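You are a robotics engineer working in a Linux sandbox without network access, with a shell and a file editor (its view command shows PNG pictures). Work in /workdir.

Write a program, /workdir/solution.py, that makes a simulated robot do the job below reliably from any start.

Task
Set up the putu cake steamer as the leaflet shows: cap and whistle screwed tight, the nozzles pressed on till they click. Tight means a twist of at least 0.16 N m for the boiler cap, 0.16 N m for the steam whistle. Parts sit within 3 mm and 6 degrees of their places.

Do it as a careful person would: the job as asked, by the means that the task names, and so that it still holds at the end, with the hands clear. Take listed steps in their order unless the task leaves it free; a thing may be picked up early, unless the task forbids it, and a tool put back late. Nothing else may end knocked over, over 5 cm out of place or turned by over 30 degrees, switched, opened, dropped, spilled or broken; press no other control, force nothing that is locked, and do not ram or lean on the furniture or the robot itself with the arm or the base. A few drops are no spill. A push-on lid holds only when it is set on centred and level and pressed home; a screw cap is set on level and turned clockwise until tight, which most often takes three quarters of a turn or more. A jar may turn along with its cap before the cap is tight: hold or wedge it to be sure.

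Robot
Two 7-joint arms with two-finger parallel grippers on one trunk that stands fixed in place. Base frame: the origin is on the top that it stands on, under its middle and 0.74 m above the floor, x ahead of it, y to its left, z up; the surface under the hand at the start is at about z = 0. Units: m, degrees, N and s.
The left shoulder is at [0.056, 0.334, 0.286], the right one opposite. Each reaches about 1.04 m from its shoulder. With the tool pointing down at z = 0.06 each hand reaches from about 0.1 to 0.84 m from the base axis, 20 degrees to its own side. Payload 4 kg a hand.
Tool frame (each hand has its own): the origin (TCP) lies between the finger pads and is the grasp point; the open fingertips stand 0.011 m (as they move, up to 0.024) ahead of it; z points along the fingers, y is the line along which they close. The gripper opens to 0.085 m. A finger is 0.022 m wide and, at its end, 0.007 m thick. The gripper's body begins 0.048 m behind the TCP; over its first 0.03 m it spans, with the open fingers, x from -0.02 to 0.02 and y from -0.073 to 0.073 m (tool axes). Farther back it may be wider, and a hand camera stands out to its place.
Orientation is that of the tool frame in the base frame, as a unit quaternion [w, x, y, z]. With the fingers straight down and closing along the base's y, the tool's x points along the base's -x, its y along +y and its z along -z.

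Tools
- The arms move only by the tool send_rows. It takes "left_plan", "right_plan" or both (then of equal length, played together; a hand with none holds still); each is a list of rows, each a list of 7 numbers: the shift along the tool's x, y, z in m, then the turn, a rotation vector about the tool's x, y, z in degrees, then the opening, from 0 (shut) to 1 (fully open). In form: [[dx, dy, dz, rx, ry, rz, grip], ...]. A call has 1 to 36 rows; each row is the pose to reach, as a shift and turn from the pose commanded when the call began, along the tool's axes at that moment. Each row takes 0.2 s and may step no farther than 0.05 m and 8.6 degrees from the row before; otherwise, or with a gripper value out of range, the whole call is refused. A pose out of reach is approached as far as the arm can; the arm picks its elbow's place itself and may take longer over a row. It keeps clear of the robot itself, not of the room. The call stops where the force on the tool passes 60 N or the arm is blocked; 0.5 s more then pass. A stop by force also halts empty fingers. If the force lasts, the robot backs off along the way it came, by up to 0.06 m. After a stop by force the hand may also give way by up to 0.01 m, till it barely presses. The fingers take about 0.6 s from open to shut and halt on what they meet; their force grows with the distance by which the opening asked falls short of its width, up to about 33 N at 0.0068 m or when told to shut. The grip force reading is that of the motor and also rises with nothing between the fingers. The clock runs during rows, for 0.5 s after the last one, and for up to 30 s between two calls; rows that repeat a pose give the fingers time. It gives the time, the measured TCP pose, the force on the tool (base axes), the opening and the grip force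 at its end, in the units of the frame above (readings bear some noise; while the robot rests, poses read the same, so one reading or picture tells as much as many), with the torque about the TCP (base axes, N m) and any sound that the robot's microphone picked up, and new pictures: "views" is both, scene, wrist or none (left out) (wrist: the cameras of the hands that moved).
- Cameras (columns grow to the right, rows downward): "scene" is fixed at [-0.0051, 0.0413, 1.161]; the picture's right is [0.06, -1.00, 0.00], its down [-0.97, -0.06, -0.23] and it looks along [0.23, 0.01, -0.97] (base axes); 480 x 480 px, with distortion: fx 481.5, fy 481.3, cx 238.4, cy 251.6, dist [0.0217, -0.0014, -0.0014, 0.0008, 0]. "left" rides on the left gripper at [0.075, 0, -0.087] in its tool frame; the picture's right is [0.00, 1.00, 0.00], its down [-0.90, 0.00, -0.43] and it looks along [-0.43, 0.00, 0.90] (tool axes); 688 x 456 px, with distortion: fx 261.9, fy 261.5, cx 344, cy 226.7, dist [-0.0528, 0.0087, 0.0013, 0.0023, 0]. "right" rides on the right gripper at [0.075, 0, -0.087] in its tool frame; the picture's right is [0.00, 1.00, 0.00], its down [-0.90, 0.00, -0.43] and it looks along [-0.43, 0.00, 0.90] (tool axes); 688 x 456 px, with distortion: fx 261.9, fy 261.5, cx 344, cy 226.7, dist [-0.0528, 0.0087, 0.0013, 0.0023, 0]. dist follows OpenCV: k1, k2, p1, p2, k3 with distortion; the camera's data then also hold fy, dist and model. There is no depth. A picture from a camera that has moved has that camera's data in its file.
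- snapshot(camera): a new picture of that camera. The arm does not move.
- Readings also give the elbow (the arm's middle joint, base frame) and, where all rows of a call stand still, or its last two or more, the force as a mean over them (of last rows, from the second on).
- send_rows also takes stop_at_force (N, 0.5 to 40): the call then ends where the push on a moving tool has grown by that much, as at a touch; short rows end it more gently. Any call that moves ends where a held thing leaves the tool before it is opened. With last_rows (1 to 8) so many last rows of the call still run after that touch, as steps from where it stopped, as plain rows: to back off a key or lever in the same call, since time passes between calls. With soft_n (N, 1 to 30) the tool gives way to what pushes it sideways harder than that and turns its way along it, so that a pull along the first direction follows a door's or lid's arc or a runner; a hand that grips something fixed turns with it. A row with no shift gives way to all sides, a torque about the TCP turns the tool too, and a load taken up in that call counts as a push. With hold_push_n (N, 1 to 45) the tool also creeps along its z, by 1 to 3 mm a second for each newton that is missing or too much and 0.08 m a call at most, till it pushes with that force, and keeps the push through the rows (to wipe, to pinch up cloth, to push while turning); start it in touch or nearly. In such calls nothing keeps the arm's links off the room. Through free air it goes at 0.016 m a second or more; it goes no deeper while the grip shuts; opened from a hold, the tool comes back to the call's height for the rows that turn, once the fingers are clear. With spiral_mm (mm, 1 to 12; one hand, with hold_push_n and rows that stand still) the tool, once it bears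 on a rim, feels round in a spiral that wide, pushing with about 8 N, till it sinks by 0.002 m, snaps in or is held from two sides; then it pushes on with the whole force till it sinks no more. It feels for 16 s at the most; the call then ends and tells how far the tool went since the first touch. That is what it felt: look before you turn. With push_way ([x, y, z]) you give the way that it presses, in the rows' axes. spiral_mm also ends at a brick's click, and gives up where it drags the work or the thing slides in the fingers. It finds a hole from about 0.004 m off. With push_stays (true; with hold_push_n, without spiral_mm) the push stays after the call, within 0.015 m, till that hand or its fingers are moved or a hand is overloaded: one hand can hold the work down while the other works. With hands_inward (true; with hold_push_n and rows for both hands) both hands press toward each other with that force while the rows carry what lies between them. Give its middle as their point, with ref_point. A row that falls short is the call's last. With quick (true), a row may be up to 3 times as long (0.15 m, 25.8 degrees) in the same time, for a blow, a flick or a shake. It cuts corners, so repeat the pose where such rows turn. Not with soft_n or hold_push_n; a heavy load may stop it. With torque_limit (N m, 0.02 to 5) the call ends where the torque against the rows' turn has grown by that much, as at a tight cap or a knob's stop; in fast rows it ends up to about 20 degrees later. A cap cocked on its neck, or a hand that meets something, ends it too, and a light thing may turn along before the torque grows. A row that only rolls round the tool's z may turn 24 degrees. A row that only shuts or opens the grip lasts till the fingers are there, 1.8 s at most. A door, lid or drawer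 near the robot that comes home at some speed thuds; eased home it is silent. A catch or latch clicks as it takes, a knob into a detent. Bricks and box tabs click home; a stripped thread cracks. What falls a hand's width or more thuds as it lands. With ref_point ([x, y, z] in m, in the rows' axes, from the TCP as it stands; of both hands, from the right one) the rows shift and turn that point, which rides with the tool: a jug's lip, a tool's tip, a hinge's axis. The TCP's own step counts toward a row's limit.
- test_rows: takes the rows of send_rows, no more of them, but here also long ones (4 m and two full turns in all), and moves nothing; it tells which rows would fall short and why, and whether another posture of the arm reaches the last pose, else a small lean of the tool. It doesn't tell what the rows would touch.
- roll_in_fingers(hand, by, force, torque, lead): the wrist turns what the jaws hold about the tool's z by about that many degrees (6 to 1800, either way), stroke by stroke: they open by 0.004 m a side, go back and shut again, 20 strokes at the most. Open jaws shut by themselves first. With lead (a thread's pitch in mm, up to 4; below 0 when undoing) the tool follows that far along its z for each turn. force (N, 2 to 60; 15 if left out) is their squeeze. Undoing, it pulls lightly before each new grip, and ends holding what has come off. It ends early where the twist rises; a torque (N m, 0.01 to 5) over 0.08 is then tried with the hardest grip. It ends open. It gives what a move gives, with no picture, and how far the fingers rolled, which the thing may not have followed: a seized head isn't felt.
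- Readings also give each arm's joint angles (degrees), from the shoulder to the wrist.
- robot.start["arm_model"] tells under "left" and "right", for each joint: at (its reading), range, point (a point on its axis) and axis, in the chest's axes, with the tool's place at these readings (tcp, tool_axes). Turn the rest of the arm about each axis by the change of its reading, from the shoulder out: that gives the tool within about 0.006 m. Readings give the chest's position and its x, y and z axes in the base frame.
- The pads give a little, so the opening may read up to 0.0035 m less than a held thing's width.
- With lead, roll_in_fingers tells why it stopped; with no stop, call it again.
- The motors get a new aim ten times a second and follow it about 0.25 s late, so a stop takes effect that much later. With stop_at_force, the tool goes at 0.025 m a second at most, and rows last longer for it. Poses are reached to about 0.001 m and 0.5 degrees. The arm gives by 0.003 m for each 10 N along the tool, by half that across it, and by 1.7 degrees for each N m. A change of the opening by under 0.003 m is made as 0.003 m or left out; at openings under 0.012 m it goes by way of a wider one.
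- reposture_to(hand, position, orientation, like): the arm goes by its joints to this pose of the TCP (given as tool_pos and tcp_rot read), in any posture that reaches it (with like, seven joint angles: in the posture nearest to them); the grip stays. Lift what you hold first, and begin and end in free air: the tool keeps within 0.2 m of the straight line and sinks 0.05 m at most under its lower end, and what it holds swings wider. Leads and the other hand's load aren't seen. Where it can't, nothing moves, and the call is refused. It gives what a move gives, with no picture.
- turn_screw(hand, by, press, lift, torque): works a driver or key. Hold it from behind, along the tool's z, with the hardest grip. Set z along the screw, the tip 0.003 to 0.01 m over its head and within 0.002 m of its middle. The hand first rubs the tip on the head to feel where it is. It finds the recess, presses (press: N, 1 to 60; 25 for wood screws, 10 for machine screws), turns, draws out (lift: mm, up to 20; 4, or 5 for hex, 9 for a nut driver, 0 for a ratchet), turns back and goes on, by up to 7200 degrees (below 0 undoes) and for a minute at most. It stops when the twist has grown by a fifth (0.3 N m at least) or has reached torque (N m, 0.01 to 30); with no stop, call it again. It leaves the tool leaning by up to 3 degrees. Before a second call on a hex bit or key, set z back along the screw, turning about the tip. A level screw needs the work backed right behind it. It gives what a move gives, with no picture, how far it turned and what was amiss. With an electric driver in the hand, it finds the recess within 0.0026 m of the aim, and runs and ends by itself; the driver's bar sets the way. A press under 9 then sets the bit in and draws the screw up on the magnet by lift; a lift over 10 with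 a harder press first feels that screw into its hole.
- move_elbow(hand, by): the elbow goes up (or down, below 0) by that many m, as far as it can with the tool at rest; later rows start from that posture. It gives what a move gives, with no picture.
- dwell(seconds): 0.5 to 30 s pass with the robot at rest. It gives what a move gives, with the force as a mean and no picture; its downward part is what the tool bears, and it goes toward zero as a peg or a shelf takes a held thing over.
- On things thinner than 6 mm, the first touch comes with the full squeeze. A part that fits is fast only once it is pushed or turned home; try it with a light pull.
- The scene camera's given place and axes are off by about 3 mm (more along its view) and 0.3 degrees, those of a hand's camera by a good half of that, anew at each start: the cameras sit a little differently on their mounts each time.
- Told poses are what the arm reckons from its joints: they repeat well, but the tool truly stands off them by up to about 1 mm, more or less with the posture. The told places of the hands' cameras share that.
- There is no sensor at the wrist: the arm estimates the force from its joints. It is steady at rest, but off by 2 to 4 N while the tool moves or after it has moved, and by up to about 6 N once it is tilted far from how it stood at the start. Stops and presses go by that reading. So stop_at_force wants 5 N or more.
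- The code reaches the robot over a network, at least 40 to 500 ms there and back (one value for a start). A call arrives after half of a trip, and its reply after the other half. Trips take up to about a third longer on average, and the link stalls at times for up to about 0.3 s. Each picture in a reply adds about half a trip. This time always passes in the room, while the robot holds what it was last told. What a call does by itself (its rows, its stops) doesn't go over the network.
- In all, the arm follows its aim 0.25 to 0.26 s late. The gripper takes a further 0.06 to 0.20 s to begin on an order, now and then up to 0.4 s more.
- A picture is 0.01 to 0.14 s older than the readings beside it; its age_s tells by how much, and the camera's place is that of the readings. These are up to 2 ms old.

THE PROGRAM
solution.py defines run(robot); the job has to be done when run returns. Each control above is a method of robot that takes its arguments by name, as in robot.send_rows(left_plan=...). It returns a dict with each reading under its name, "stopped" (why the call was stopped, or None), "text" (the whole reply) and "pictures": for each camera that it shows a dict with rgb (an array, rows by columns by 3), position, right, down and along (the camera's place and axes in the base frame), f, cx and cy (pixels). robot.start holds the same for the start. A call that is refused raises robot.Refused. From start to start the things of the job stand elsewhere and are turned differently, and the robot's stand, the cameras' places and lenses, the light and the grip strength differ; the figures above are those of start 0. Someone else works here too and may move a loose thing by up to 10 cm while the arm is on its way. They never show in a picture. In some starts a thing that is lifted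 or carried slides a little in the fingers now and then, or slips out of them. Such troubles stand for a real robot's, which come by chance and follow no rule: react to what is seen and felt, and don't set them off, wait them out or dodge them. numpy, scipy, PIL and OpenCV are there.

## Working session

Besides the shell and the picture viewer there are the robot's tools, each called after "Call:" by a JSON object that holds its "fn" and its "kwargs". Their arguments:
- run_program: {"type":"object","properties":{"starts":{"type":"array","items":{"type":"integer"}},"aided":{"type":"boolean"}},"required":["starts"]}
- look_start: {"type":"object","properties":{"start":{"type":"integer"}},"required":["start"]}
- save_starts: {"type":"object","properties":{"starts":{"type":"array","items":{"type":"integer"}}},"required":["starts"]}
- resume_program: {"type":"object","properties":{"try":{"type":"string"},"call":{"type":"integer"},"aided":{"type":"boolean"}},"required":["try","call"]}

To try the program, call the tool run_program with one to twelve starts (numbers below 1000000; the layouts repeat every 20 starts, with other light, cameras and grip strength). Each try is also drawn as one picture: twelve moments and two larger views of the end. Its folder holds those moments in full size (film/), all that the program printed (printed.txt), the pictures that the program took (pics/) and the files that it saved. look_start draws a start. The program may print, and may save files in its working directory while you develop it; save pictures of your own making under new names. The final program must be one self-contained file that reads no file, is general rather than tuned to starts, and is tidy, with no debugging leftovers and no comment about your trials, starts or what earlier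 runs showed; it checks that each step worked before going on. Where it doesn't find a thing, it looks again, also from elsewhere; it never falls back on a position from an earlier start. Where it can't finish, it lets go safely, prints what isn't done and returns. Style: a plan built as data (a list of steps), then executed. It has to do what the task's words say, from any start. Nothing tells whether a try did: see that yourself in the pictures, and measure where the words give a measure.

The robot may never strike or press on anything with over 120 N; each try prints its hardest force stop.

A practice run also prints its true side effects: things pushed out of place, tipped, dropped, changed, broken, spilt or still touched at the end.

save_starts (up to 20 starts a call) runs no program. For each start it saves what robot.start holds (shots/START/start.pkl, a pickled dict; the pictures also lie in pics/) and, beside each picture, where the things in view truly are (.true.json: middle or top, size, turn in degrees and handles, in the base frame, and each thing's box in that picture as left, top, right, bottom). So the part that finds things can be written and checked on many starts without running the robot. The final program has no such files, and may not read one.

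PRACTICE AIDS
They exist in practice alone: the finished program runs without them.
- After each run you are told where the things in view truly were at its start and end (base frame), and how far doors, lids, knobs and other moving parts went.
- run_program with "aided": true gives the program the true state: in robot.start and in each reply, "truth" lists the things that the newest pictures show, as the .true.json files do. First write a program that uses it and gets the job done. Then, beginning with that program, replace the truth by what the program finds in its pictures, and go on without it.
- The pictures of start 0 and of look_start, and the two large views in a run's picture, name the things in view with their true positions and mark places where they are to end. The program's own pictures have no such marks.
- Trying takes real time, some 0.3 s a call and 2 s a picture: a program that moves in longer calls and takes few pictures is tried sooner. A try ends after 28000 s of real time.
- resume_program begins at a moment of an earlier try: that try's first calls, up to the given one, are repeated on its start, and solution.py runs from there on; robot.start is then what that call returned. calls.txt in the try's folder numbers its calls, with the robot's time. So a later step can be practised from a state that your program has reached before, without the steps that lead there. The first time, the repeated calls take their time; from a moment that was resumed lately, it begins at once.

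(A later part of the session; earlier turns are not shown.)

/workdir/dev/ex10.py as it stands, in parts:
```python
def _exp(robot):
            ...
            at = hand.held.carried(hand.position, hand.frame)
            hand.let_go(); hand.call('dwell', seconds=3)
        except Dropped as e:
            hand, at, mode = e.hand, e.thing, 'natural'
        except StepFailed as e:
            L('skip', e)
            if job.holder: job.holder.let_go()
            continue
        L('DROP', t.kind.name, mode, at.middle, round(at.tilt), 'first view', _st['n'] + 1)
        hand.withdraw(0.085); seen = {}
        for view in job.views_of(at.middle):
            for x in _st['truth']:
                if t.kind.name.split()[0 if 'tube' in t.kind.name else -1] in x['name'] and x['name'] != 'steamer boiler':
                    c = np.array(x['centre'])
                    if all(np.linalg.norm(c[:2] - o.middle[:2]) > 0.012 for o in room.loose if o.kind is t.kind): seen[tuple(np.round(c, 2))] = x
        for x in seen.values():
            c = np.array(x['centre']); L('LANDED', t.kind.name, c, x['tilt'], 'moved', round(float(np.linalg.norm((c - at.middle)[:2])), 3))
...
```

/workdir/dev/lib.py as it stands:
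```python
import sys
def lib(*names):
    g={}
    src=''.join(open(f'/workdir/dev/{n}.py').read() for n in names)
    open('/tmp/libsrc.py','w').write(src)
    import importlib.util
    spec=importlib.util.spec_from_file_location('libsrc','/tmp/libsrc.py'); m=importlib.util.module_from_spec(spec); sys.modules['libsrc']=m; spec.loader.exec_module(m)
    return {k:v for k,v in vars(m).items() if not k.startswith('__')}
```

Call:
{"fn": "run_program", "kwargs": {"starts": [9,10,11,12,13,14], "aided": true}}

```text
start 9: the program ran to its end; ended at 372 s after 210 calls; force stops 0; side effects: none; picture: runs/023_start9/film.png
truly, at the start (base frame, m): steamer boiler middle [0.241, 0.091, 0.068], turned -175.0 degrees; sieve disc middle [0.227, -0.152, 0.01], turned 31.0 degrees; green bamboo tube middle [0.405, -0.128, 0.042], turned 162.0 degrees; sieve disc middle [0.123, -0.186, 0.006], turned -160.0 degrees; yellow bamboo tube middle [0.426, -0.343, 0.042], turned 180.0 degrees; sieve disc middle [0.198, -0.254, 0.01], turned 15.0 degrees; green bamboo tube middle [0.317, -0.286, 0.042], turned 127.0 degrees; sieve disc middle [0.321, -0.118, 0.01], turned 159.0 degrees; yellow bamboo tube middle [0.331, -0.201, 0.042], turned 107.0 degrees; boiler cap middle [0.351, 0.504, 0.012], turned -140.0 degrees; steam whistle middle [0.422, 0.377, 0.016], turned -92.0 degrees; steam nozzle middle [0.24, 0.49, 0.022], turned 180.0 degrees; steam nozzle middle [0.284, 0.381, 0.022], turned -157.0 degrees; steam nozzle middle [0.245, 0.294, 0.022], turned 176.0 degrees; steam nozzle middle [0.395, 0.266, 0.022], turned -40.0 degrees; steamer leaflet middle [0.584, 0.31, 0.133], turned -88.0 degrees
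truly, at the end (base frame, m): steamer boiler middle [0.241, 0.091, 0.068], turned -175.0 degrees; sieve disc middle [0.235, -0.158, 0.01], turned 152.0 degrees; green bamboo tube middle [0.424, -0.168, 0.042], turned 149.0 degrees; sieve disc middle [0.314, 0.134, 0.142], turned -171.0 degrees; yellow bamboo tube middle [0.388, -0.378, 0.042], turned 172.0 degrees; sieve disc middle [0.287, -0.265, 0.01], turned 24.0 degrees; green bamboo tube middle [0.316, -0.308, 0.042], turned 115.0 degrees; sieve disc middle [0.352, -0.143, 0.01], turned 11.0 degrees; yellow bamboo tube middle [0.337, -0.231, 0.042], turned 93.0 degrees; boiler cap middle [0.47, 0.228, 0.008], turned 107.0 degrees; steam whistle middle [0.546, 0.077, 0.013], turned -34.0 degrees; steam nozzle middle [0.248, 0.091, 0.131], turned 109.0 degrees; steam nozzle middle [0.292, 0.379, 0.025], turned -161.0 degrees; steam nozzle middle [0.314, 0.133, 0.133], turned 176.0 degrees; steam nozzle middle [0.395, 0.265, 0.022], turned -36.0 degrees; black tray middle [0.308, -0.24, 0.007], turned -100.0 degrees

start 10: the program ran to its end; ended at 458 s after 267 calls; force stops 0; side effects: none; picture: runs/023_start10/film.png
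truly, at the start (base frame, m): steamer boiler middle [0.24, 0.063, 0.068], turned -7.0 degrees; sieve disc middle [0.09, -0.167, 0.006], turned 121.0 degrees; green bamboo tube middle [0.284, -0.105, 0.042], turned 127.0 degrees; sieve disc middle [0.208, -0.181, 0.01], turned -13.0 degrees; yellow bamboo tube middle [0.39, -0.234, 0.042], turned -116.0 degrees; sieve disc middle [0.289, -0.168, 0.01], turned 104.0 degrees; green bamboo tube middle [0.312, -0.254, 0.042], turned 33.0 degrees; sieve disc middle [0.236, -0.301, 0.01], turned -79.0 degrees; yellow bamboo tube middle [0.302, -0.336, 0.042], turned -150.0 degrees; boiler cap middle [0.407, 0.395, 0.012], turned 69.0 degrees; steam whistle middle [0.398, 0.589, 0.012], turned 72.0 degrees; steam nozzle middle [0.24, 0.49, 0.022], turned 180.0 degrees; steam nozzle middle [0.293, 0.57, 0.018], turned -49.0 degrees; steam nozzle middle [0.24, 0.356, 0.022], turned 180.0 degrees; steam nozzle middle [0.424, 0.306, 0.022], turned 103.0 degrees; steamer leaflet middle [0.57, 0.448, 0.133], turned -89.0 degrees
truly, at the end (base frame, m): steamer boiler middle [0.24, 0.063, 0.068], turned -7.0 degrees; sieve disc middle [0.11, -0.189, 0.006], turned 120.0 degrees; green bamboo tube middle [0.283, -0.109, 0.042], turned 115.0 degrees; sieve disc middle [0.208, -0.181, 0.01], turned -13.0 degrees; yellow bamboo tube middle [0.324, -0.146, 0.025], turned -5.0 degrees; sieve disc middle [0.289, -0.168, 0.01], turned 102.0 degrees; green bamboo tube middle [0.386, -0.15, 0.025], turned 134.0 degrees; sieve disc middle [0.272, -0.306, 0.01], turned -133.0 degrees; yellow bamboo tube middle [0.214, -0.397, 0.038], turned 91.0 degrees; boiler cap middle [0.406, 0.396, 0.012], turned 63.0 degrees; steam whistle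 middle [0.394, 0.589, 0.012], turned 59.0 degrees; steam nozzle middle [0.236, 0.497, 0.022], turned 179.0 degrees; steam nozzle middle [0.293, 0.571, 0.018], turned -46.0 degrees; steam nozzle middle [0.28, 0.403, 0.022], turned 174.0 degrees; steam nozzle middle [0.425, 0.3, 0.022], turned 100.0 degrees; black tray middle [0.315, -0.22, 0.007], turned -90.0 degrees

start 11: the program ran to its end; ended at 417 s after 216 calls; force stops 0; side effects: none; picture: runs/023_start11/film.png
truly, at the start (base frame, m): steamer boiler middle [0.34, 0.085, 0.068], turned -90.0 degrees; sieve disc middle [0.119, -0.156, 0.006], turned -17.0 degrees; green bamboo tube middle [0.384, -0.195, 0.042], turned -130.0 degrees; sieve disc middle [0.242, -0.15, 0.01], turned 28.0 degrees; yellow bamboo tube middle [0.243, -0.339, 0.042], turned 112.0 degrees; sieve disc middle [0.1, -0.23, 0.006], turned -114.0 degrees; green bamboo tube middle [0.345, -0.293, 0.042], turned -44.0 degrees; sieve disc middle [0.322, -0.127, 0.01], turned -11.0 degrees; yellow bamboo tube middle [0.312, -0.206, 0.042], turned -132.0 degrees; boiler cap middle [0.424, 0.512, 0.012], turned -81.0 degrees; steam whistle middle [0.424, 0.342, 0.016], turned -94.0 degrees; steam nozzle middle [0.24, 0.49, 0.022], turned -180.0 degrees; steam nozzle middle [0.342, 0.423, 0.022], turned -154.0 degrees; steam nozzle middle [0.243, 0.392, 0.022], turned -12.0 degrees; steam nozzle middle [0.403, 0.26, 0.022], turned -52.0 degrees; steamer leaflet middle [0.574, 0.404, 0.133], turned -90.0 degrees
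truly, at the end (base frame, m): steamer boiler middle [0.34, 0.085, 0.068], turned -90.0 degrees; sieve disc middle [0.116, -0.15, 0.006], turned -9.0 degrees; green bamboo tube middle [0.33, -0.166, 0.025], turned -114.0 degrees; sieve disc middle [0.249, -0.136, 0.01], turned 26.0 degrees; yellow bamboo tube middle [0.321, -0.246, 0.09], turned 134.0 degrees; sieve disc middle [0.286, 0.19, 0.126], turned 149.0 degrees; green bamboo tube middle [0.344, -0.289, 0.042], turned -47.0 degrees; sieve disc middle [0.321, -0.12, 0.01], turned -9.0 degrees; yellow bamboo tube middle [0.305, -0.207, 0.042], turned -124.0 degrees; boiler cap middle [0.343, 0.164, 0.123], turned -131.0 degrees; steam nozzle middle [0.262, 0.479, 0.022], turned 167.0 degrees; steam nozzle middle [0.367, 0.404, 0.025], turned 178.0 degrees; steam nozzle middle [0.251, 0.38, 0.022], turned -23.0 degrees; black tray middle [0.325, -0.228, 0.007], turned -87.0 degrees; white tray middle [0.327, 0.377, 0.007], turned -96.0 degrees

start 12: the program ran to its end; ended at 526 s after 306 calls; force stops 0; side effects: none; picture: runs/023_start12/film.png
truly, at the start (base frame, m): steamer boiler middle [0.361, 0.086, 0.068], turned -94.0 degrees; sieve disc middle [0.257, -0.263, 0.01], turned -149.0 degrees; green bamboo tube middle [0.33, -0.242, 0.042], turned -164.0 degrees; sieve disc middle [0.04, -0.238, 0.006], turned 131.0 degrees; yellow bamboo tube middle [0.327, -0.134, 0.042], turned 89.0 degrees; sieve disc middle [0.14, -0.244, 0.006], turned -40.0 degrees; green bamboo tube middle [0.438, -0.149, 0.042], turned 108.0 degrees; sieve disc middle [0.406, -0.323, 0.01], turned -129.0 degrees; yellow bamboo tube middle [0.448, -0.252, 0.042], turned 107.0 degrees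; boiler cap middle [0.308, 0.499, 0.012], turned 123.0 degrees; steam whistle middle [0.424, 0.369, 0.016], turned -105.0 degrees; steam nozzle middle [0.24, 0.49, 0.022], turned 180.0 degrees; steam nozzle middle [0.411, 0.487, 0.022], turned 141.0 degrees; steam nozzle middle [0.237, 0.304, 0.022], turned 32.0 degrees; steam nozzle middle [0.403, 0.268, 0.022], turned 167.0 degrees; steamer leaflet middle [0.602, 0.44, 0.133], turned -94.0 degrees
truly, at the end (base frame, m): steamer boiler middle [0.361, 0.086, 0.068], turned -94.0 degrees; sieve disc middle [0.257, -0.263, 0.01], turned -146.0 degrees; green bamboo tube middle [0.28, -0.214, 0.025], turned -120.0 degrees; sieve disc middle [0.081, -0.296, 0.006], turned 128.0 degrees; yellow bamboo tube middle [0.327, -0.134, 0.042], turned 88.0 degrees; sieve disc middle [0.138, -0.254, 0.006], turned -53.0 degrees; green bamboo tube middle [0.437, -0.15, 0.042], turned 111.0 degrees; sieve disc middle [0.401, -0.321, 0.01], turned -119.0 degrees; yellow bamboo tube middle [0.448, -0.252, 0.042], turned 99.0 degrees; boiler cap middle [0.347, 0.117, 0.123], turned 139.0 degrees; steam whistle middle [0.362, 0.357, 0.016], turned 27.0 degrees; steam nozzle middle [0.332, 0.326, 0.022], turned 166.0 degrees; steam nozzle middle [0.413, 0.487, 0.022], turned 134.0 degrees; steam nozzle middle [0.232, 0.313, 0.022], turned 30.0 degrees; steam nozzle middle [0.417, 0.265, 0.022], turned 159.0 degrees; black tray middle [0.342, -0.223, 0.007], turned -90.0 degrees

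start 13: the program ran to its end; ended at 384 s after 212 calls; force stops 0; side effects: none; picture: runs/023_start13/film.png
truly, at the start (base frame, m): steamer boiler middle [0.376, 0.085, 0.068], turned -90.0 degrees; sieve disc middle [0.233, -0.257, 0.01], turned 13.0 degrees; green bamboo tube middle [0.313, -0.11, 0.042], turned -44.0 degrees; sieve disc middle [0.125, -0.27, 0.006], turned -112.0 degrees; yellow bamboo tube middle [0.366, -0.272, 0.042], turned 139.0 degrees; sieve disc middle [0.164, -0.189, 0.006], turned 96.0 degrees; green bamboo tube middle [0.373, -0.182, 0.042], turned -19.0 degrees; sieve disc middle [0.244, -0.342, 0.01], turned 82.0 degrees; yellow bamboo tube middle [0.305, -0.191, 0.042], turned -68.0 degrees; boiler cap middle [0.342, 0.509, 0.012], turned -139.0 degrees; steam whistle middle [0.432, 0.469, 0.016], turned -82.0 degrees; steam nozzle middle [0.24, 0.49, 0.022], turned 180.0 degrees; steam nozzle middle [0.416, 0.263, 0.022], turned -9.0 degrees; steam nozzle middle [0.235, 0.41, 0.022], turned 49.0 degrees; steam nozzle middle [0.352, 0.258, 0.022], turned -94.0 degrees; black tray middle [0.315, -0.22, 0.007], turned -90.0 degrees
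truly, at the end (base frame, m): steamer boiler middle [0.376, 0.085, 0.068], turned -90.0 degrees; green bamboo tube middle [0.679, -0.005, 0.021], turned 0.0 degrees; sieve disc middle [0.123, -0.266, 0.006], turned -101.0 degrees; yellow bamboo tube middle [0.591, -0.23, 0.021], turned -144.0 degrees; sieve disc middle [0.563, -0.161, 0.006], turned 77.0 degrees; green bamboo tube middle [0.631, -0.072, 0.021], turned 40.0 degrees; sieve disc middle [0.499, -0.282, 0.01], turned 107.0 degrees; yellow bamboo tube middle [0.626, -0.138, 0.021], turned 38.0 degrees; boiler cap middle [0.343, 0.51, 0.012], turned -142.0 degrees; steam whistle middle [0.353, 0.354, 0.015], turned -70.0 degrees; steam nozzle middle [0.333, 0.315, 0.025], turned 167.0 degrees; steam nozzle middle [0.385, 0.263, 0.025], turned -12.0 degrees; steam nozzle middle [0.237, 0.41, 0.022], turned 47.0 degrees; steam nozzle middle [0.352, 0.258, 0.022], turned -93.0 degrees; black tray middle [0.377, -0.202, 0.007], turned -86.0 degrees

start 14: the program ran to its end; ended at 515 s after 305 calls; force stops 0; side effects: none; picture: runs/023_start14/film.png
truly, at the start (base frame, m): steamer boiler middle [0.337, -0.014, 0.068], turned -89.0 degrees; sieve disc middle [0.24, -0.221, 0.01], turned 180.0 degrees; green bamboo tube middle [0.339, -0.288, 0.042], turned -157.0 degrees; sieve disc middle [0.264, -0.337, 0.01], turned 65.0 degrees; yellow bamboo tube middle [0.407, -0.375, 0.042], turned 118.0 degrees; green bamboo tube middle [0.326, -0.221, 0.042], turned -169.0 degrees; sieve disc middle [0.431, -0.438, 0.01], turned 27.0 degrees; yellow bamboo tube middle [0.362, -0.441, 0.042], turned -80.0 degrees; boiler cap middle [0.341, 0.402, 0.012], turned -11.0 degrees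; steam whistle middle [0.241, 0.197, 0.016], turned -123.0 degrees; steam nozzle middle [0.241, 0.393, 0.022], turned 180.0 degrees; steam nozzle middle [0.4, 0.251, 0.022], turned 78.0 degrees; steam nozzle middle [0.24, 0.259, 0.022], turned 180.0 degrees; steam nozzle middle [0.368, 0.162, 0.022], turned -92.0 degrees; steamer leaflet middle [0.576, 0.284, 0.133], turned -90.0 degrees; black tray middle [0.315, -0.32, 0.007], turned -90.0 degrees
truly, at the end (base frame, m): steamer boiler middle [0.337, -0.014, 0.068], turned -89.0 degrees; sieve disc middle [0.338, 0.044, 0.126], turned 148.0 degrees; green bamboo tube middle [0.34, -0.282, 0.042], turned -149.0 degrees; sieve disc middle [0.32, 0.028, 0.121], turned 66.0 degrees; yellow bamboo tube middle [0.512, -0.362, 0.021], turned -89.0 degrees; sieve disc middle [0.166, -0.098, 0.006], turned -163.0 degrees; green bamboo tube middle [0.328, -0.215, 0.042], turned -172.0 degrees; sieve disc middle [0.436, -0.394, 0.01], turned -77.0 degrees; yellow bamboo tube middle [0.315, -0.018, 0.153], turned 18.0 degrees; boiler cap middle [0.399, 0.309, 0.012], turned -32.0 degrees; steam whistle middle [0.245, 0.198, 0.016], turned -109.0 degrees; steam nozzle middle [0.242, 0.392, 0.022], turned -176.0 degrees; steam nozzle middle [0.389, 0.233, 0.022], turned 80.0 degrees; steam nozzle middle [0.214, 0.27, 0.025], turned -167.0 degrees; steam nozzle middle [0.372, 0.158, 0.022], turned -97.0 degrees; black tray middle [0.318, -0.314, 0.007], turned -89.0 degrees
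```

```bash
cd /workdir/runs; for k in 9 10 11 12 13 14; do echo == $k; grep -E "DROP|LANDED|skip|Error" 023_start$k/log.txt | cut -d' ' -f3- | sed -E 's/^ *#?[0-9.]* *#?[0-9]* //; s/steam |sieve |boiler cap/ /; s/first view/v/' | awk '/DROP|skip/{printf "\n%s",$0;next}{sub(/.*LANDED +[a-z]* ?(tube)?/," ->");printf "%s",$0}' | cut -c1-150; echo; done
```

```text
== 9

DROP  disc natural [0.1971, -0.2534, 0.1039] 0 v 8 ->[0.287, -0.265, 0.01] 0 moved 0.091 ->[0.352, -0.143, 0.01] 180 moved 0.19
DROP  whistle way [0.5576, 0.289, 0.2651] 84 v 13 ->[0.546, 0.077, 0.013] 93 moved 0.212
DROP  nozzle low [0.2842, 0.3815, 0.083] 0 v 18 ->[0.292, 0.379, 0.025] 50 moved 0.008
DROP  nozzle boiler [0.3139, 0.1331, 0.1828] 0 v 23 ->[0.314, 0.133, 0.133] 0 moved 0.0
DROP  nozzle low [0.3944, 0.2658, 0.0873] 0 v 28 ->[0.395, 0.266, 0.022] 0 moved 0.001
DROP  disc low [0.2337, -0.1574, 0.0989] 0 v 33 ->[0.235, -0.158, 0.01] 180 moved 0.001
skip no hand can take the  disc
DROP  disc boiler [0.3143, 0.1336, 0.1924] 0 v 39 ->[0.313, 0.133, 0.142] 0 moved 0.001
DROP   way [0.4721, 0.2352, 0.2056] 10 v 44 ->[0.47, 0.228, 0.008] 0 moved 0.007
DROP  nozzle boiler [0.3038, 0.1285, 0.1832] 0 v 49 ->[0.248, 0.091, 0.131] 145 moved 0.067
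skip no hand can take the yellow tube

== 10

skip the fingers missed the  nozzle
DROP  nozzle low [0.2409, 0.4909, 0.0614] 0 v 9 ->[0.237, 0.496, 0.022] 0 moved 0.006 ->[0.281, 0.402, 0.022] 0 moved 0.098
DROP  whistle low [0.3967, 0.5897, 0.0851] 97 v 14 ->[0.394, 0.589, 0.012] 97 moved 0.003
DROP  disc way [0.2914, -0.1689, 0.1222] 0 v 19 ->[0.29, -0.167, 0.01] 0 moved 0.002
DROP  disc low [0.0896, -0.166, 0.094] 0 v 24 ->[0.11, -0.189, 0.006] 0 moved 0.031
DROP  disc way [0.2341, -0.3016, 0.1294] 0 v 29 ->[0.272, -0.306, 0.01] 180 moved 0.038
DROP   low [0.4077, 0.396, 0.0995] 0 v 34 ->[0.407, 0.396, 0.012] 0 moved 0.001
DROP  nozzle low [0.2933, 0.5703, 0.1052] 0 v 39 ->[0.293, 0.571, 0.018] 0 moved 0.001
DROP  nozzle low [0.4258, 0.307, 0.0853] 0 v 44 ->[0.425, 0.3, 0.022] 0 moved 0.007
DROP green tube way [0.336, -0.2047, 0.1675] 4 v 49 -> [0.373, -0.135, 0.025] 90 moved 0.079
DROP green tube low [0.2836, -0.1044, 0.1275] 0 v 54 -> [0.285, -0.107, 0.042] 0 moved 0.003
DROP yellow tube way [0.3207, -0.0797, 0.2092] 1 v 59 -> [0.324, -0.146, 0.025] 90 moved 0.066
DROP yellow tube low [0.3021, -0.3351, 0.1171] 0 v 64 -> [0.214, -0.397, 0.038] 180 moved 0.108

== 11

DROP   boiler [0.3451, 0.1593, 0.1862] 0 v 8 ->[0.343, 0.164, 0.123] 0 moved 0.005
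skip no hand can take the  nozzle
DROP  disc low [0.119, -0.1563, 0.073] 0 v 14 ->[0.116, -0.15, 0.006] 0 moved 0.007
skip no hand can take the  nozzle
DROP  disc low [0.3212, -0.1274, 0.097] 0 v 20 ->[0.321, -0.127, 0.01] 0 moved 0.0
skip no hand can take the  nozzle
DROP  disc boiler [0.2858, 0.1895, 0.1925] 0 v 26 ->[0.286, 0.19, 0.126] 24 moved 0.001
DROP  disc low [0.2413, -0.1512, 0.1022] 0 v 31 ->[0.249, -0.136, 0.01] 0 moved 0.017
DROP yellow tube low [0.3106, -0.2074, 0.0997] 0 v 36 -> [0.311, -0.208, 0.042] 0 moved 0.001
DROP green tube low [0.3841, -0.1953, 0.0898] 0 v 41 -> [0.327, -0.172, 0.025] 90 moved 0.062
DROP green tube low [0.3449, -0.2935, 0.0954] 0 v 46 -> [0.344, -0.288, 0.042] 0 moved 0.006
DROP yellow tube way [0.3339, -0.2762, 0.2804] 19 v 51 -> [0.321, -0.246, 0.09] 63 moved 0.033

== 12

DROP  disc low [0.1405, -0.2455, 0.0947] 0 v 8 ->[0.138, -0.254, 0.006] 0 moved 0.009
DROP   boiler [0.3851, 0.1422, 0.1858] 0 v 13 ->[0.347, 0.117, 0.123] 180 moved 0.046
DROP  nozzle low [0.4022, 0.2678, 0.0584] 0 v 18 ->[0.416, 0.265, 0.022] 0 moved 0.014
DROP  nozzle low [0.4105, 0.4869, 0.0818] 0 v 23 ->[0.412, 0.486, 0.022] 0 moved 0.002
DROP  nozzle low [0.2371, 0.3045, 0.1017] 0 v 28 ->[0.231, 0.313, 0.022] 0 moved 0.01
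DROP  disc low [0.041, -0.2399, 0.0588] 0 v 33 ->[0.081, -0.296, 0.006] 0 moved 0.069
DROP  disc low [0.4033, -0.3251, 0.044] 0 v 38 ->[0.401, -0.321, 0.01] 0 moved 0.005
DROP  nozzle way [0.3374, 0.3287, 0.159] 2 v 43 ->[0.332, 0.327, 0.022] 0 moved 0.006
DROP  disc low [0.2565, -0.2648, 0.0797] 0 v 48 ->[0.257, -0.263, 0.01] 0 moved 0.002
DROP  whistle low [0.4269, 0.3682, 0.1022] 97 v 53 ->[0.362, 0.357, 0.016] 97 moved 0.066
DROP yellow tube low [0.4476, -0.2534, 0.1248] 0 v 58 -> [0.448, -0.252, 0.042] 0 moved 0.001
DROP green tube low [0.4367, -0.1505, 0.1056] 0 v 63 -> [0.437, -0.15, 0.042] 0 moved 0.001
DROP yellow tube low [0.3266, -0.1351, 0.0976] 0 v 68 -> [0.327, -0.134, 0.042] 0 moved 0.001
DROP green tube low [0.3292, -0.2428, 0.0922] 0 v 73 -> [0.28, -0.214, 0.025] 90 moved 0.057

== 13

DROP  nozzle way [0.3421, 0.3459, 0.155] 0 v 8 ->[0.333, 0.315, 0.025] 50 moved 0.032
DROP   low [0.3414, 0.5085, 0.0649] 0 v 13 ->[0.343, 0.51, 0.012] 0 moved 0.002
DROP  nozzle way [0.4171, 0.2637, 0.1289] 0 v 18 ->[0.385, 0.263, 0.025] 50 moved 0.032
skip no hand can take the  nozzle
DROP  disc way [0.2998, -0.2896, 0.154] 34 v 23 ->[0.304, -0.295, 0.01] 0 moved 0.007
DROP  nozzle low [0.2357, 0.4103, 0.1016] 0 v 28 ->[0.237, 0.41, 0.022] 0 moved 0.001
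DROP  disc low [0.1241, -0.2691, 0.0683] 0 v 33 ->[0.123, -0.266, 0.006] 0 moved 0.003
DROP  whistle low [0.4348, 0.4709, 0.0605] 97 v 38 ->[0.353, 0.354, 0.015] 97 moved 0.143
DROP  disc boiler [0.3762, 0.1368, 0.1917] 0 v 43 ->[0.377, 0.137, 0.121] 0 moved 0.001
DROP  disc natural [0.5331, 0.131, 0.4757] 37 v 48 ->[0.563, -0.161, 0.006] 180 moved 0.294 ->[0.499, -0.282, 0.01] 0 moved 0.414
skip no hand can take the yellow tube
skip no hand can take the green tube
skip no hand can take the yellow tube
skip no hand can take the green tube

== 14

DROP  nozzle way [0.2393, 0.2584, 0.1388] 0 v 8 ->[0.214, 0.27, 0.025] 50 moved 0.028
DROP  disc boiler [0.3222, 0.0265, 0.1916] 0 v 13 ->[0.32, 0.028, 0.121] 0 moved 0.003
DROP  disc boiler [0.3348, 0.0364, 0.1922] 0 v 18 ->[0.338, 0.044, 0.126] 26 moved 0.008
DROP  whistle low [0.2432, 0.1962, 0.0727] 97 v 23 ->[0.245, 0.198, 0.016] 97 moved 0.003
DROP  disc way [0.1679, -0.1005, 0.1327] 8 v 28 ->[0.166, -0.098, 0.006] 0 moved 0.003
DROP  nozzle low [0.3675, 0.1613, 0.0856] 0 v 33 ->[0.372, 0.158, 0.022] 0 moved 0.006
DROP   way [0.3989, 0.3105, 0.1301] 1 v 38 ->[0.399, 0.309, 0.012] 0 moved 0.002
DROP  nozzle low [0.2404, 0.392, 0.081] 0 v 43 ->[0.242, 0.392, 0.022] 0 moved 0.002
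DROP  nozzle low [0.3989, 0.2504, 0.0967] 0 v 48 ->[0.389, 0.233, 0.022] 0 moved 0.02
DROP  disc natural [0.4301, -0.4369, 0.0243] 0 v 53 ->[0.436, -0.394, 0.01] 0 moved 0.043
DROP green tube low [0.3402, -0.2839, 0.0943] 0 v 58 -> [0.34, -0.282, 0.042] 0 moved 0.002
DROP green tube low [0.3275, -0.2175, 0.0929] 0 v 63 -> [0.328, -0.215, 0.042] 0 moved 0.003
DROP yellow tube way [0.4631, -0.3333, 0.1734] 7 v 68 -> [0.512, -0.362, 0.021] 90 moved 0.057
DROP yellow tube boiler [0.3137, -0.0187, 0.2237] 0 v 73 -> [0.315, -0.018, 0.153] 0 moved 0.001
```

```bash
cd /workdir/dev; ls; wc -l m*.py dbg.py rv.py; cat mk.sh; cat m1_geo.py m2_view.py
```

```text
base.py
data.py
dbg.py
ex1.py
ex10.py
ex2.py
ex3.py
ex3b.py
ex4.py
ex5.py
ex6.py
ex7.py
ex8.py
ex9.py
fake.py
final.py
kin0.py
learn_boiler.py
learn_grip.py
lib.py
m1_geo.py
m2_view.py
m3_shapes.py
m4_arm.py
m5_room.py
m6_hand.py
m7_job.py
mk.sh
rv.py
slides.py
t_find.py
t_pin.py
tools.py
vh.py
   87 m1_geo.py
  223 m2_view.py
  187 m3_shapes.py
  120 m4_arm.py
  295 m5_room.py
  257 m6_hand.py
  608 m7_job.py
   77 dbg.py
   32 rv.py
 1886 total
#!/bin/bash
cd /workdir/dev
cat m1_geo.py m2_view.py m3_shapes.py m4_arm.py m5_room.py m6_hand.py m7_job.py > final.py
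if [ "$1" = final ]; then cp final.py ../solution.py; else cat final.py dbg.py $@ > ../solution.py; fi
python -m py_compile ../solution.py && wc -l final.py
"""Sets up the putu cake steamer in the order of its leaflet.

The job is a list of steps (PLAN). Every part is a solid of revolution: it is found in the hand
cameras' pictures, fitted by its edges, taken, measured again in the fingers, put in its place by
feel and then checked. All lengths are in metres and all angles in degrees unless named otherwise.
"""
import heapq
from contextlib import contextmanager, suppress
from dataclasses import dataclass, replace
from itertools import product

import cv2
import numpy as np
from scipy import ndimage, spatial
from scipy.spatial.transform import Rotation

HANDS = ("left", "right")
UP = np.array([0.0, 0.0, 1.0])
FINGERS_DOWN = np.diag([-1.0, 1.0, -1.0])


class StepFailed(Exception):
    """An action did not have the result that it should have."""


class Hopeless(StepFailed):
    """Trying again would not help."""


class Dropped(StepFailed):
    """A part has left the fingers."""

    def __init__(self, hand, thing):
        super().__init__(f"the {thing.kind.name} slipped out of the fingers")
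        self.hand, self.thing = hand, thing


# ---------------------------------------------------------------- geometry

def unit(v):
    return v / np.maximum(np.linalg.norm(v, axis=-1, keepdims=True), 1e-12)


def turn(axis, degrees):
    return Rotation.from_rotvec(np.asarray(axis, float) * degrees, degrees=True).as_matrix()


def turn_between(a, b):
    """The shortest turn that takes direction a to direction b."""
    normal = np.cross(a, b)
    if np.linalg.norm(normal) < 1e-9:
        normal = square_to(a)[0]
    return turn(unit(normal), angle_between(a, b))


def angle_between(a, b):
    return float(np.degrees(np.arccos(np.clip(np.dot(unit(a), unit(b)), -1, 1))))


def square_to(axis):
    """Two unit vectors square to the axis and to each other."""
    first = unit(np.cross(axis, [1.0, 0, 0] if abs(axis[0]) < 0.8 else [0, 1.0, 0]))
    return first, np.cross(axis, first)


def tool_frame(yaw, lean=0.0):
    """The tool's axes, fingers down; a positive lean lifts the side that carries the camera."""
    angles = np.stack(np.broadcast_arrays(yaw, lean), -1)
    return Rotation.from_euler("ZY", angles, degrees=True).as_matrix() @ FINGERS_DOWN


def yaw_of(frame):
    return float(np.degrees(np.arctan2(-frame[0, 1], frame[1, 1])))


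def from_quaternion(q):
    return Rotation.from_quat([*q[1:], q[0]]).as_matrix()


def to_quaternion(frame):
    x, y, z, w = Rotation.from_matrix(frame).as_quat()
    return [float(w), float(x), float(y), float(z)]


def wrap(radians):
    return (radians + np.pi) % (2 * np.pi) - np.pi


# ---------------------------------------------------------------- pictures and edge fitting

FULL_GAP, GRIP_PLAY = 0.085, 0.018
CAMERA_IN_TOOL = np.array([0.075, 0.0, -0.087])
CAMERA_AXES_IN_TOOL = np.array([[0, 1, 0], [-0.9027, 0, -0.4303], [-0.4303, 0, 0.9027]])


def fingertip(gap):
    """How far the fingertips stand ahead of the TCP at this opening."""
    link = 0.05715
    return 0.024 - link * (0.9954 - np.sqrt(1 - (gap / 2 / link - 0.096) ** 2))


def box_corners(xs, ys, zs):
    return [(x, y, z) for x in xs for y in ys for z in zs]


class View:
    """One picture of a hand's camera, with the pose and the opening of that hand."""

    def __init__(self, picture, gap, mount):
        self.rgb = picture["rgb"].astype(np.float32)
        self.lens = [picture["f"], picture["fy"], picture["cx"] - 0.5, picture["cy"] - 0.5, *picture["dist"]]
        told = np.array([picture[k] for k in ("right", "down", "along")])
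        self.tool = Rotation.from_matrix(told.T @ CAMERA_AXES_IN_TOOL).as_matrix()
        self.tcp = np.array(picture["position"]) - self.tool @ CAMERA_IN_TOOL
        self.gap = gap
        smooth = cv2.GaussianBlur(self.rgb, (0, 0), 0.7)
        level = cv2.GaussianBlur(self.rgb.mean(2), (0, 0), 2) + 0.15 * np.percentile(self.rgb, 90)
        gx, gy = (cv2.Scharr(smooth, -1, i, 1 - i) / (32 * level[..., None]) for i in (1, 0))
        self.tensor = np.dstack([(gx * gx).sum(2), (gx * gy).sum(2), (gy * gy).sum(2)])
        self.remount(mount)

    def remount(self, mount):
        """Applies the camera's shift and turn on its mount, both in the tool's axes."""
        self.eye = self.tcp + self.tool @ (CAMERA_IN_TOOL + mount[:3])
        self.axes = CAMERA_AXES_IN_TOOL @ (self.tool @ turn(mount[3:], 1)).T
        self.open = np.zeros(self.rgb.shape[:2], np.float32)
        self.open[3:-3, 3:-3] = 1
        for corners in self.gripper_blocks():
            hull = cv2.convexHull(self.project(self.tcp + np.array(corners) @ self.tool.T).astype(np.float32))
            cv2.fillConvexPoly(self.open, np.round(hull).astype(np.int32), 0)
        self.open = cv2.erode(self.open, np.ones((5, 5)))

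    def gripper_blocks(self):
        half, tip = self.gap / 2, fingertip(self.gap)
        yield box_corners((-0.02, 0.02), (-0.07, 0.07), (-0.052, -0.075))
        for s in (-1, 1):
            joint = box_corners((-0.0195, 0.0195), (s * (half + 0.002), s * (half + 0.02)), [tip - 0.046])
            yield box_corners((-0.011, 0.011), (s * half, s * (half + 0.007)), (tip, tip - 0.038))
            yield box_corners((-0.008, 0.008), (s * half, s * (half + 0.015)), (tip - 0.004, tip - 0.046))
            yield joint + box_corners((-0.0195, 0.0195), (s * 0.006, s * 0.06), [-0.078])
            yield box_corners((-0.014, 0.014), (s * (half + 0.005), s * (half + 0.036)), (tip - 0.04, -0.078))

    def project(self, points):
        f, fy, cx, cy, k1, k2, p1, p2, k3 = self.lens
        local = (points - self.eye) @ self.axes.T
        depth = np.maximum(local[..., 2], 0.4 * np.hypot(local[..., 0], local[..., 1]) + 1e-6)
        x, y = local[..., 0] / depth, local[..., 1] / depth
        r2 = x * x + y * y
        gain = 1 + r2 * (k1 + r2 * (k2 + r2 * k3))
        return np.stack([cx + f * (x * gain + 2 * p1 * x * y + p2 * (r2 + 2 * x * x)),
                         cy + fy * (y * gain + p1 * (r2 + 2 * y * y) + 2 * p2 * x * y)], -1)

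    @staticmethod
    def sample(image, pixels, how=cv2.INTER_LINEAR):
        flat = pixels.reshape(-1, 2).astype(np.float32)
        rows = np.resize(flat, (len(flat) // 1024 + 1, 1024, 2))
        values = cv2.remap(image, rows, None, how).reshape(-1, *image.shape[2:])
        return values[:len(flat)].reshape(pixels.shape[:-1] + image.shape[2:])

    def sees(self, points):
        return self.sample(self.open, self.project(points)) > 0.99

    def colours(self, points):
        return self.sample(self.rgb, self.project(points))

    def normals(self, points, tangents):
        along = unit(self.project(points + 1e-4 * tangents) - self.project(points))
        return np.stack([-along[..., 1], along[..., 0]], -1)

    def contrast(self, pixels, normals, how=cv2.INTER_LINEAR):
        """The picture's gradient along the normals, less the gradient square to them."""
        xx, xy, yy = np.moveaxis(self.sample(self.tensor, pixels, how), -1, 0)
        nx, ny = normals[..., 0], normals[..., 1]
        across = np.maximum(xx * nx * nx + 2 * xy * nx * ny + yy * ny * ny, 0)
        return np.sqrt(across) - np.sqrt(np.maximum(xx + yy - across, 0))

    def evidence(self, pixels, normals):
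        """From 0 to 1: how clearly an edge with this normal runs through each pixel."""
        contrast = np.maximum(self.contrast(pixels, normals), 0) ** 2
        return contrast / (contrast + 0.04 ** 2)

    def trace(self, pixels, normals, reach):
        """The distance along each normal to the likeliest edge within reach, and its weight."""
        steps = np.arange(-reach - 0.5, reach + 0.6, 0.5)
        profile = self.contrast(pixels[:, None] + normals[:, None] * steps[:, None], normals[:, None],
                                cv2.INTER_CUBIC)
        before, here, after = profile[:, :-2], profile[:, 1:-1], profile[:, 2:]
        peaks = np.where((here >= before) & (here > after) & (here > 0.02), here, 0)
        best = np.argmax(np.sqrt(peaks) * np.exp(-(steps[1:-1] / reach) ** 2), 1)
        a, b, c, peak = (v[np.arange(len(best)), best] for v in (before, here, after, peaks))
        offset = steps[1:-1][best] + 0.25 * (a - c) / np.minimum(a - 2 * b + c, -1e-9)
        return np.where(peak > 0, offset, 0), peak ** 2 / (peak ** 2 + 0.04 ** 2)


class Outline:
    """A shape given by straight edges that are always in sight."""

    def __init__(self, segments, spacing):
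        runs = [np.linspace(a, b, int(np.linalg.norm(b - a) / spacing) + 2) for a, b in segments]
        self.points = np.vstack(runs)
        self.tangents = np.vstack([np.tile(unit(run[-1] - run[0]), (len(run), 1)) for run in runs])

    def edges(self, _eye):
        return self.points, self.tangents


def visible_edges(view, shape, origin, frame, hidden=None):
    """The shape's edge points and tangents that the view shows, in the shape's own axes."""
    points, tangents = shape.edges((view.eye - origin) @ frame)
    if hidden is not False:
        placed = origin + points @ frame.T
        shown = view.sees(placed)
        if hidden:
            shown &= ~hidden(view, placed)
        points, tangents = points[shown], tangents[shown]
    return points, tangents


@dataclass
class Fit:
    values: np.ndarray
    support: float
    count: int


def fit_edges(views, bodies, spread, start=None, reaches=(3, 2, 1.5, 1.5), hidden=None):
    """Fits the values that place some shapes to the edges in the views.

    bodies(values, view) lists (shape, origin, frame); spread tells how far each value is expected
    to be from zero. hidden(view, points) marks points that something else covers; if it is False,
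    not even the gripper does. The result's support is the share of the edges that were found.
    """
    spread = np.asarray(spread, float)
    values = np.zeros(len(spread)) if start is None else np.array(start, float)
    support, count = 0.0, 0
    for reach in reaches:
        misses, weights, slopes = [], [], []
        for view in views:
            nudged = [bodies(values + step, view) for step in np.diag(spread * 1e-3)]
            for i, (shape, origin, frame) in enumerate(bodies(values, view)):
                points, tangents = visible_edges(view, shape, origin, frame, hidden)
                if len(points) == 0:
                    continue
                placed = origin + points @ frame.T
                pixels, normals = view.project(placed), view.normals(placed, tangents @ frame.T)
                miss, weight = view.trace(pixels, normals, reach)
                moved = view.project(np.array([n[i][1] + points @ n[i][2].T for n in nudged]))
                slopes.append(((moved - pixels) * normals).sum(2).T * 1e3)
                misses.append(miss)
                weights.append(weight)
        if not misses:
            return Fit(values, 0.0, 0)
        miss, weight, slope = np.concatenate(misses), np.concatenate(weights), np.vstack(slopes)
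        step = np.zeros(len(spread))
        for width in (reach / 1.5, reach / 2.5, reach / 3):
            trust = weight / (1 + ((miss - slope @ step) / width) ** 2) ** 2
            step = np.linalg.solve(slope.T @ (slope * trust[:, None]) + np.eye(len(spread)),
                                   slope.T @ (miss * trust) - values / spread)
        values = values + step * spread
        support, count = float(np.mean(weight * np.exp(-((miss - slope @ step) / 0.9) ** 2))), len(miss)
    return Fit(values, support, count)


def best_shift(views, bodies, shifts, hidden=None):
    """The shift of the shapes that lays most of their edges on edges in the views, and that share."""
    total, count = np.zeros(len(shifts)), 0
    for view in views:
        for shape, origin, frame in bodies(view):
            points, tangents = visible_edges(view, shape, origin, frame, hidden)
            if len(points):
                placed = origin + points @ frame.T
                normals = view.normals(placed, tangents @ frame.T)
                total += view.evidence(view.project(placed + shifts[:, None]), normals).sum(1)
                count += len(points)
    return shifts[total.argmax()], total.max() / max(count, 1)


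def grid(step, *half_sizes):
    axes = [np.arange(-round(h / step), round(h / step) + 1) * step for h in half_sizes]
    return np.stack(np.meshgrid(*axes, indexing="ij"), -1).reshape(-1, len(axes))


# Straight edges of one half of the open gripper, in mm in the tool frame.
GRIPPER_EDGES = np.array([
    [[9.3, -42.5, 10.68], [-3.4, -42.5, 10.64]], [[-10.65, -42.5, -0.91], [-10.65, -42.5, -28.62]],
    [[10.84, -49.15, 5.88], [11.83, -48.6, -24.06]], [[11.08, -43.85, 5.95], [11.0, -43.96, -24.1]],
    [[10.98, -49.69, -26.58], [11.41, -46.01, -26.75]], [[6.48, -56.21, -2.74], [7.01, -55.87, -21.39]],
    [[17.15, -28.92, -49.58], [16.93, -17.36, -62.96]], [[11.87, -73.65, -42.38], [11.71, -71.75, -59.01]],
    [[10.2, -14.35, -48.36], [10.25, -9.15, -48.39]], [[10.26, -6.21, -48.83], [10.07, -1.01, -50.12]]]) / 1000
GRIPPER = Outline(np.vstack([GRIPPER_EDGES, GRIPPER_EDGES * [1, -1, 1]]), 0.0015)


def find_mount(views):
    """How a hand's camera sits on its mount, from pictures that show the hand's open fingers."""
    def gripper(mount, view):
        back = turn(mount[3:], 1).T
        origin = CAMERA_IN_TOOL - back @ (CAMERA_IN_TOOL + mount[:3])
        return [(GRIPPER, view.tcp + view.tool @ origin, view.tool @ back)]

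    shifts, votes = grid(0.0007, 0.0063, 0.0063, 0.0063), []
    for view in views:
        view.remount(np.zeros(6))
        shift, _ = best_shift([view], lambda v: gripper(np.zeros(6), v), shifts @ view.tool.T, False)
        votes.append(-shift @ view.tool)
    start = np.r_[np.median(votes, 0), 0, 0, 0]
    mount = fit_edges(views, gripper, [0.002] * 3 + [0.12] * 3, start, (4, 3, 2, 1.5), False).values
    for view in views:
        view.remount(mount)
    return mount
```

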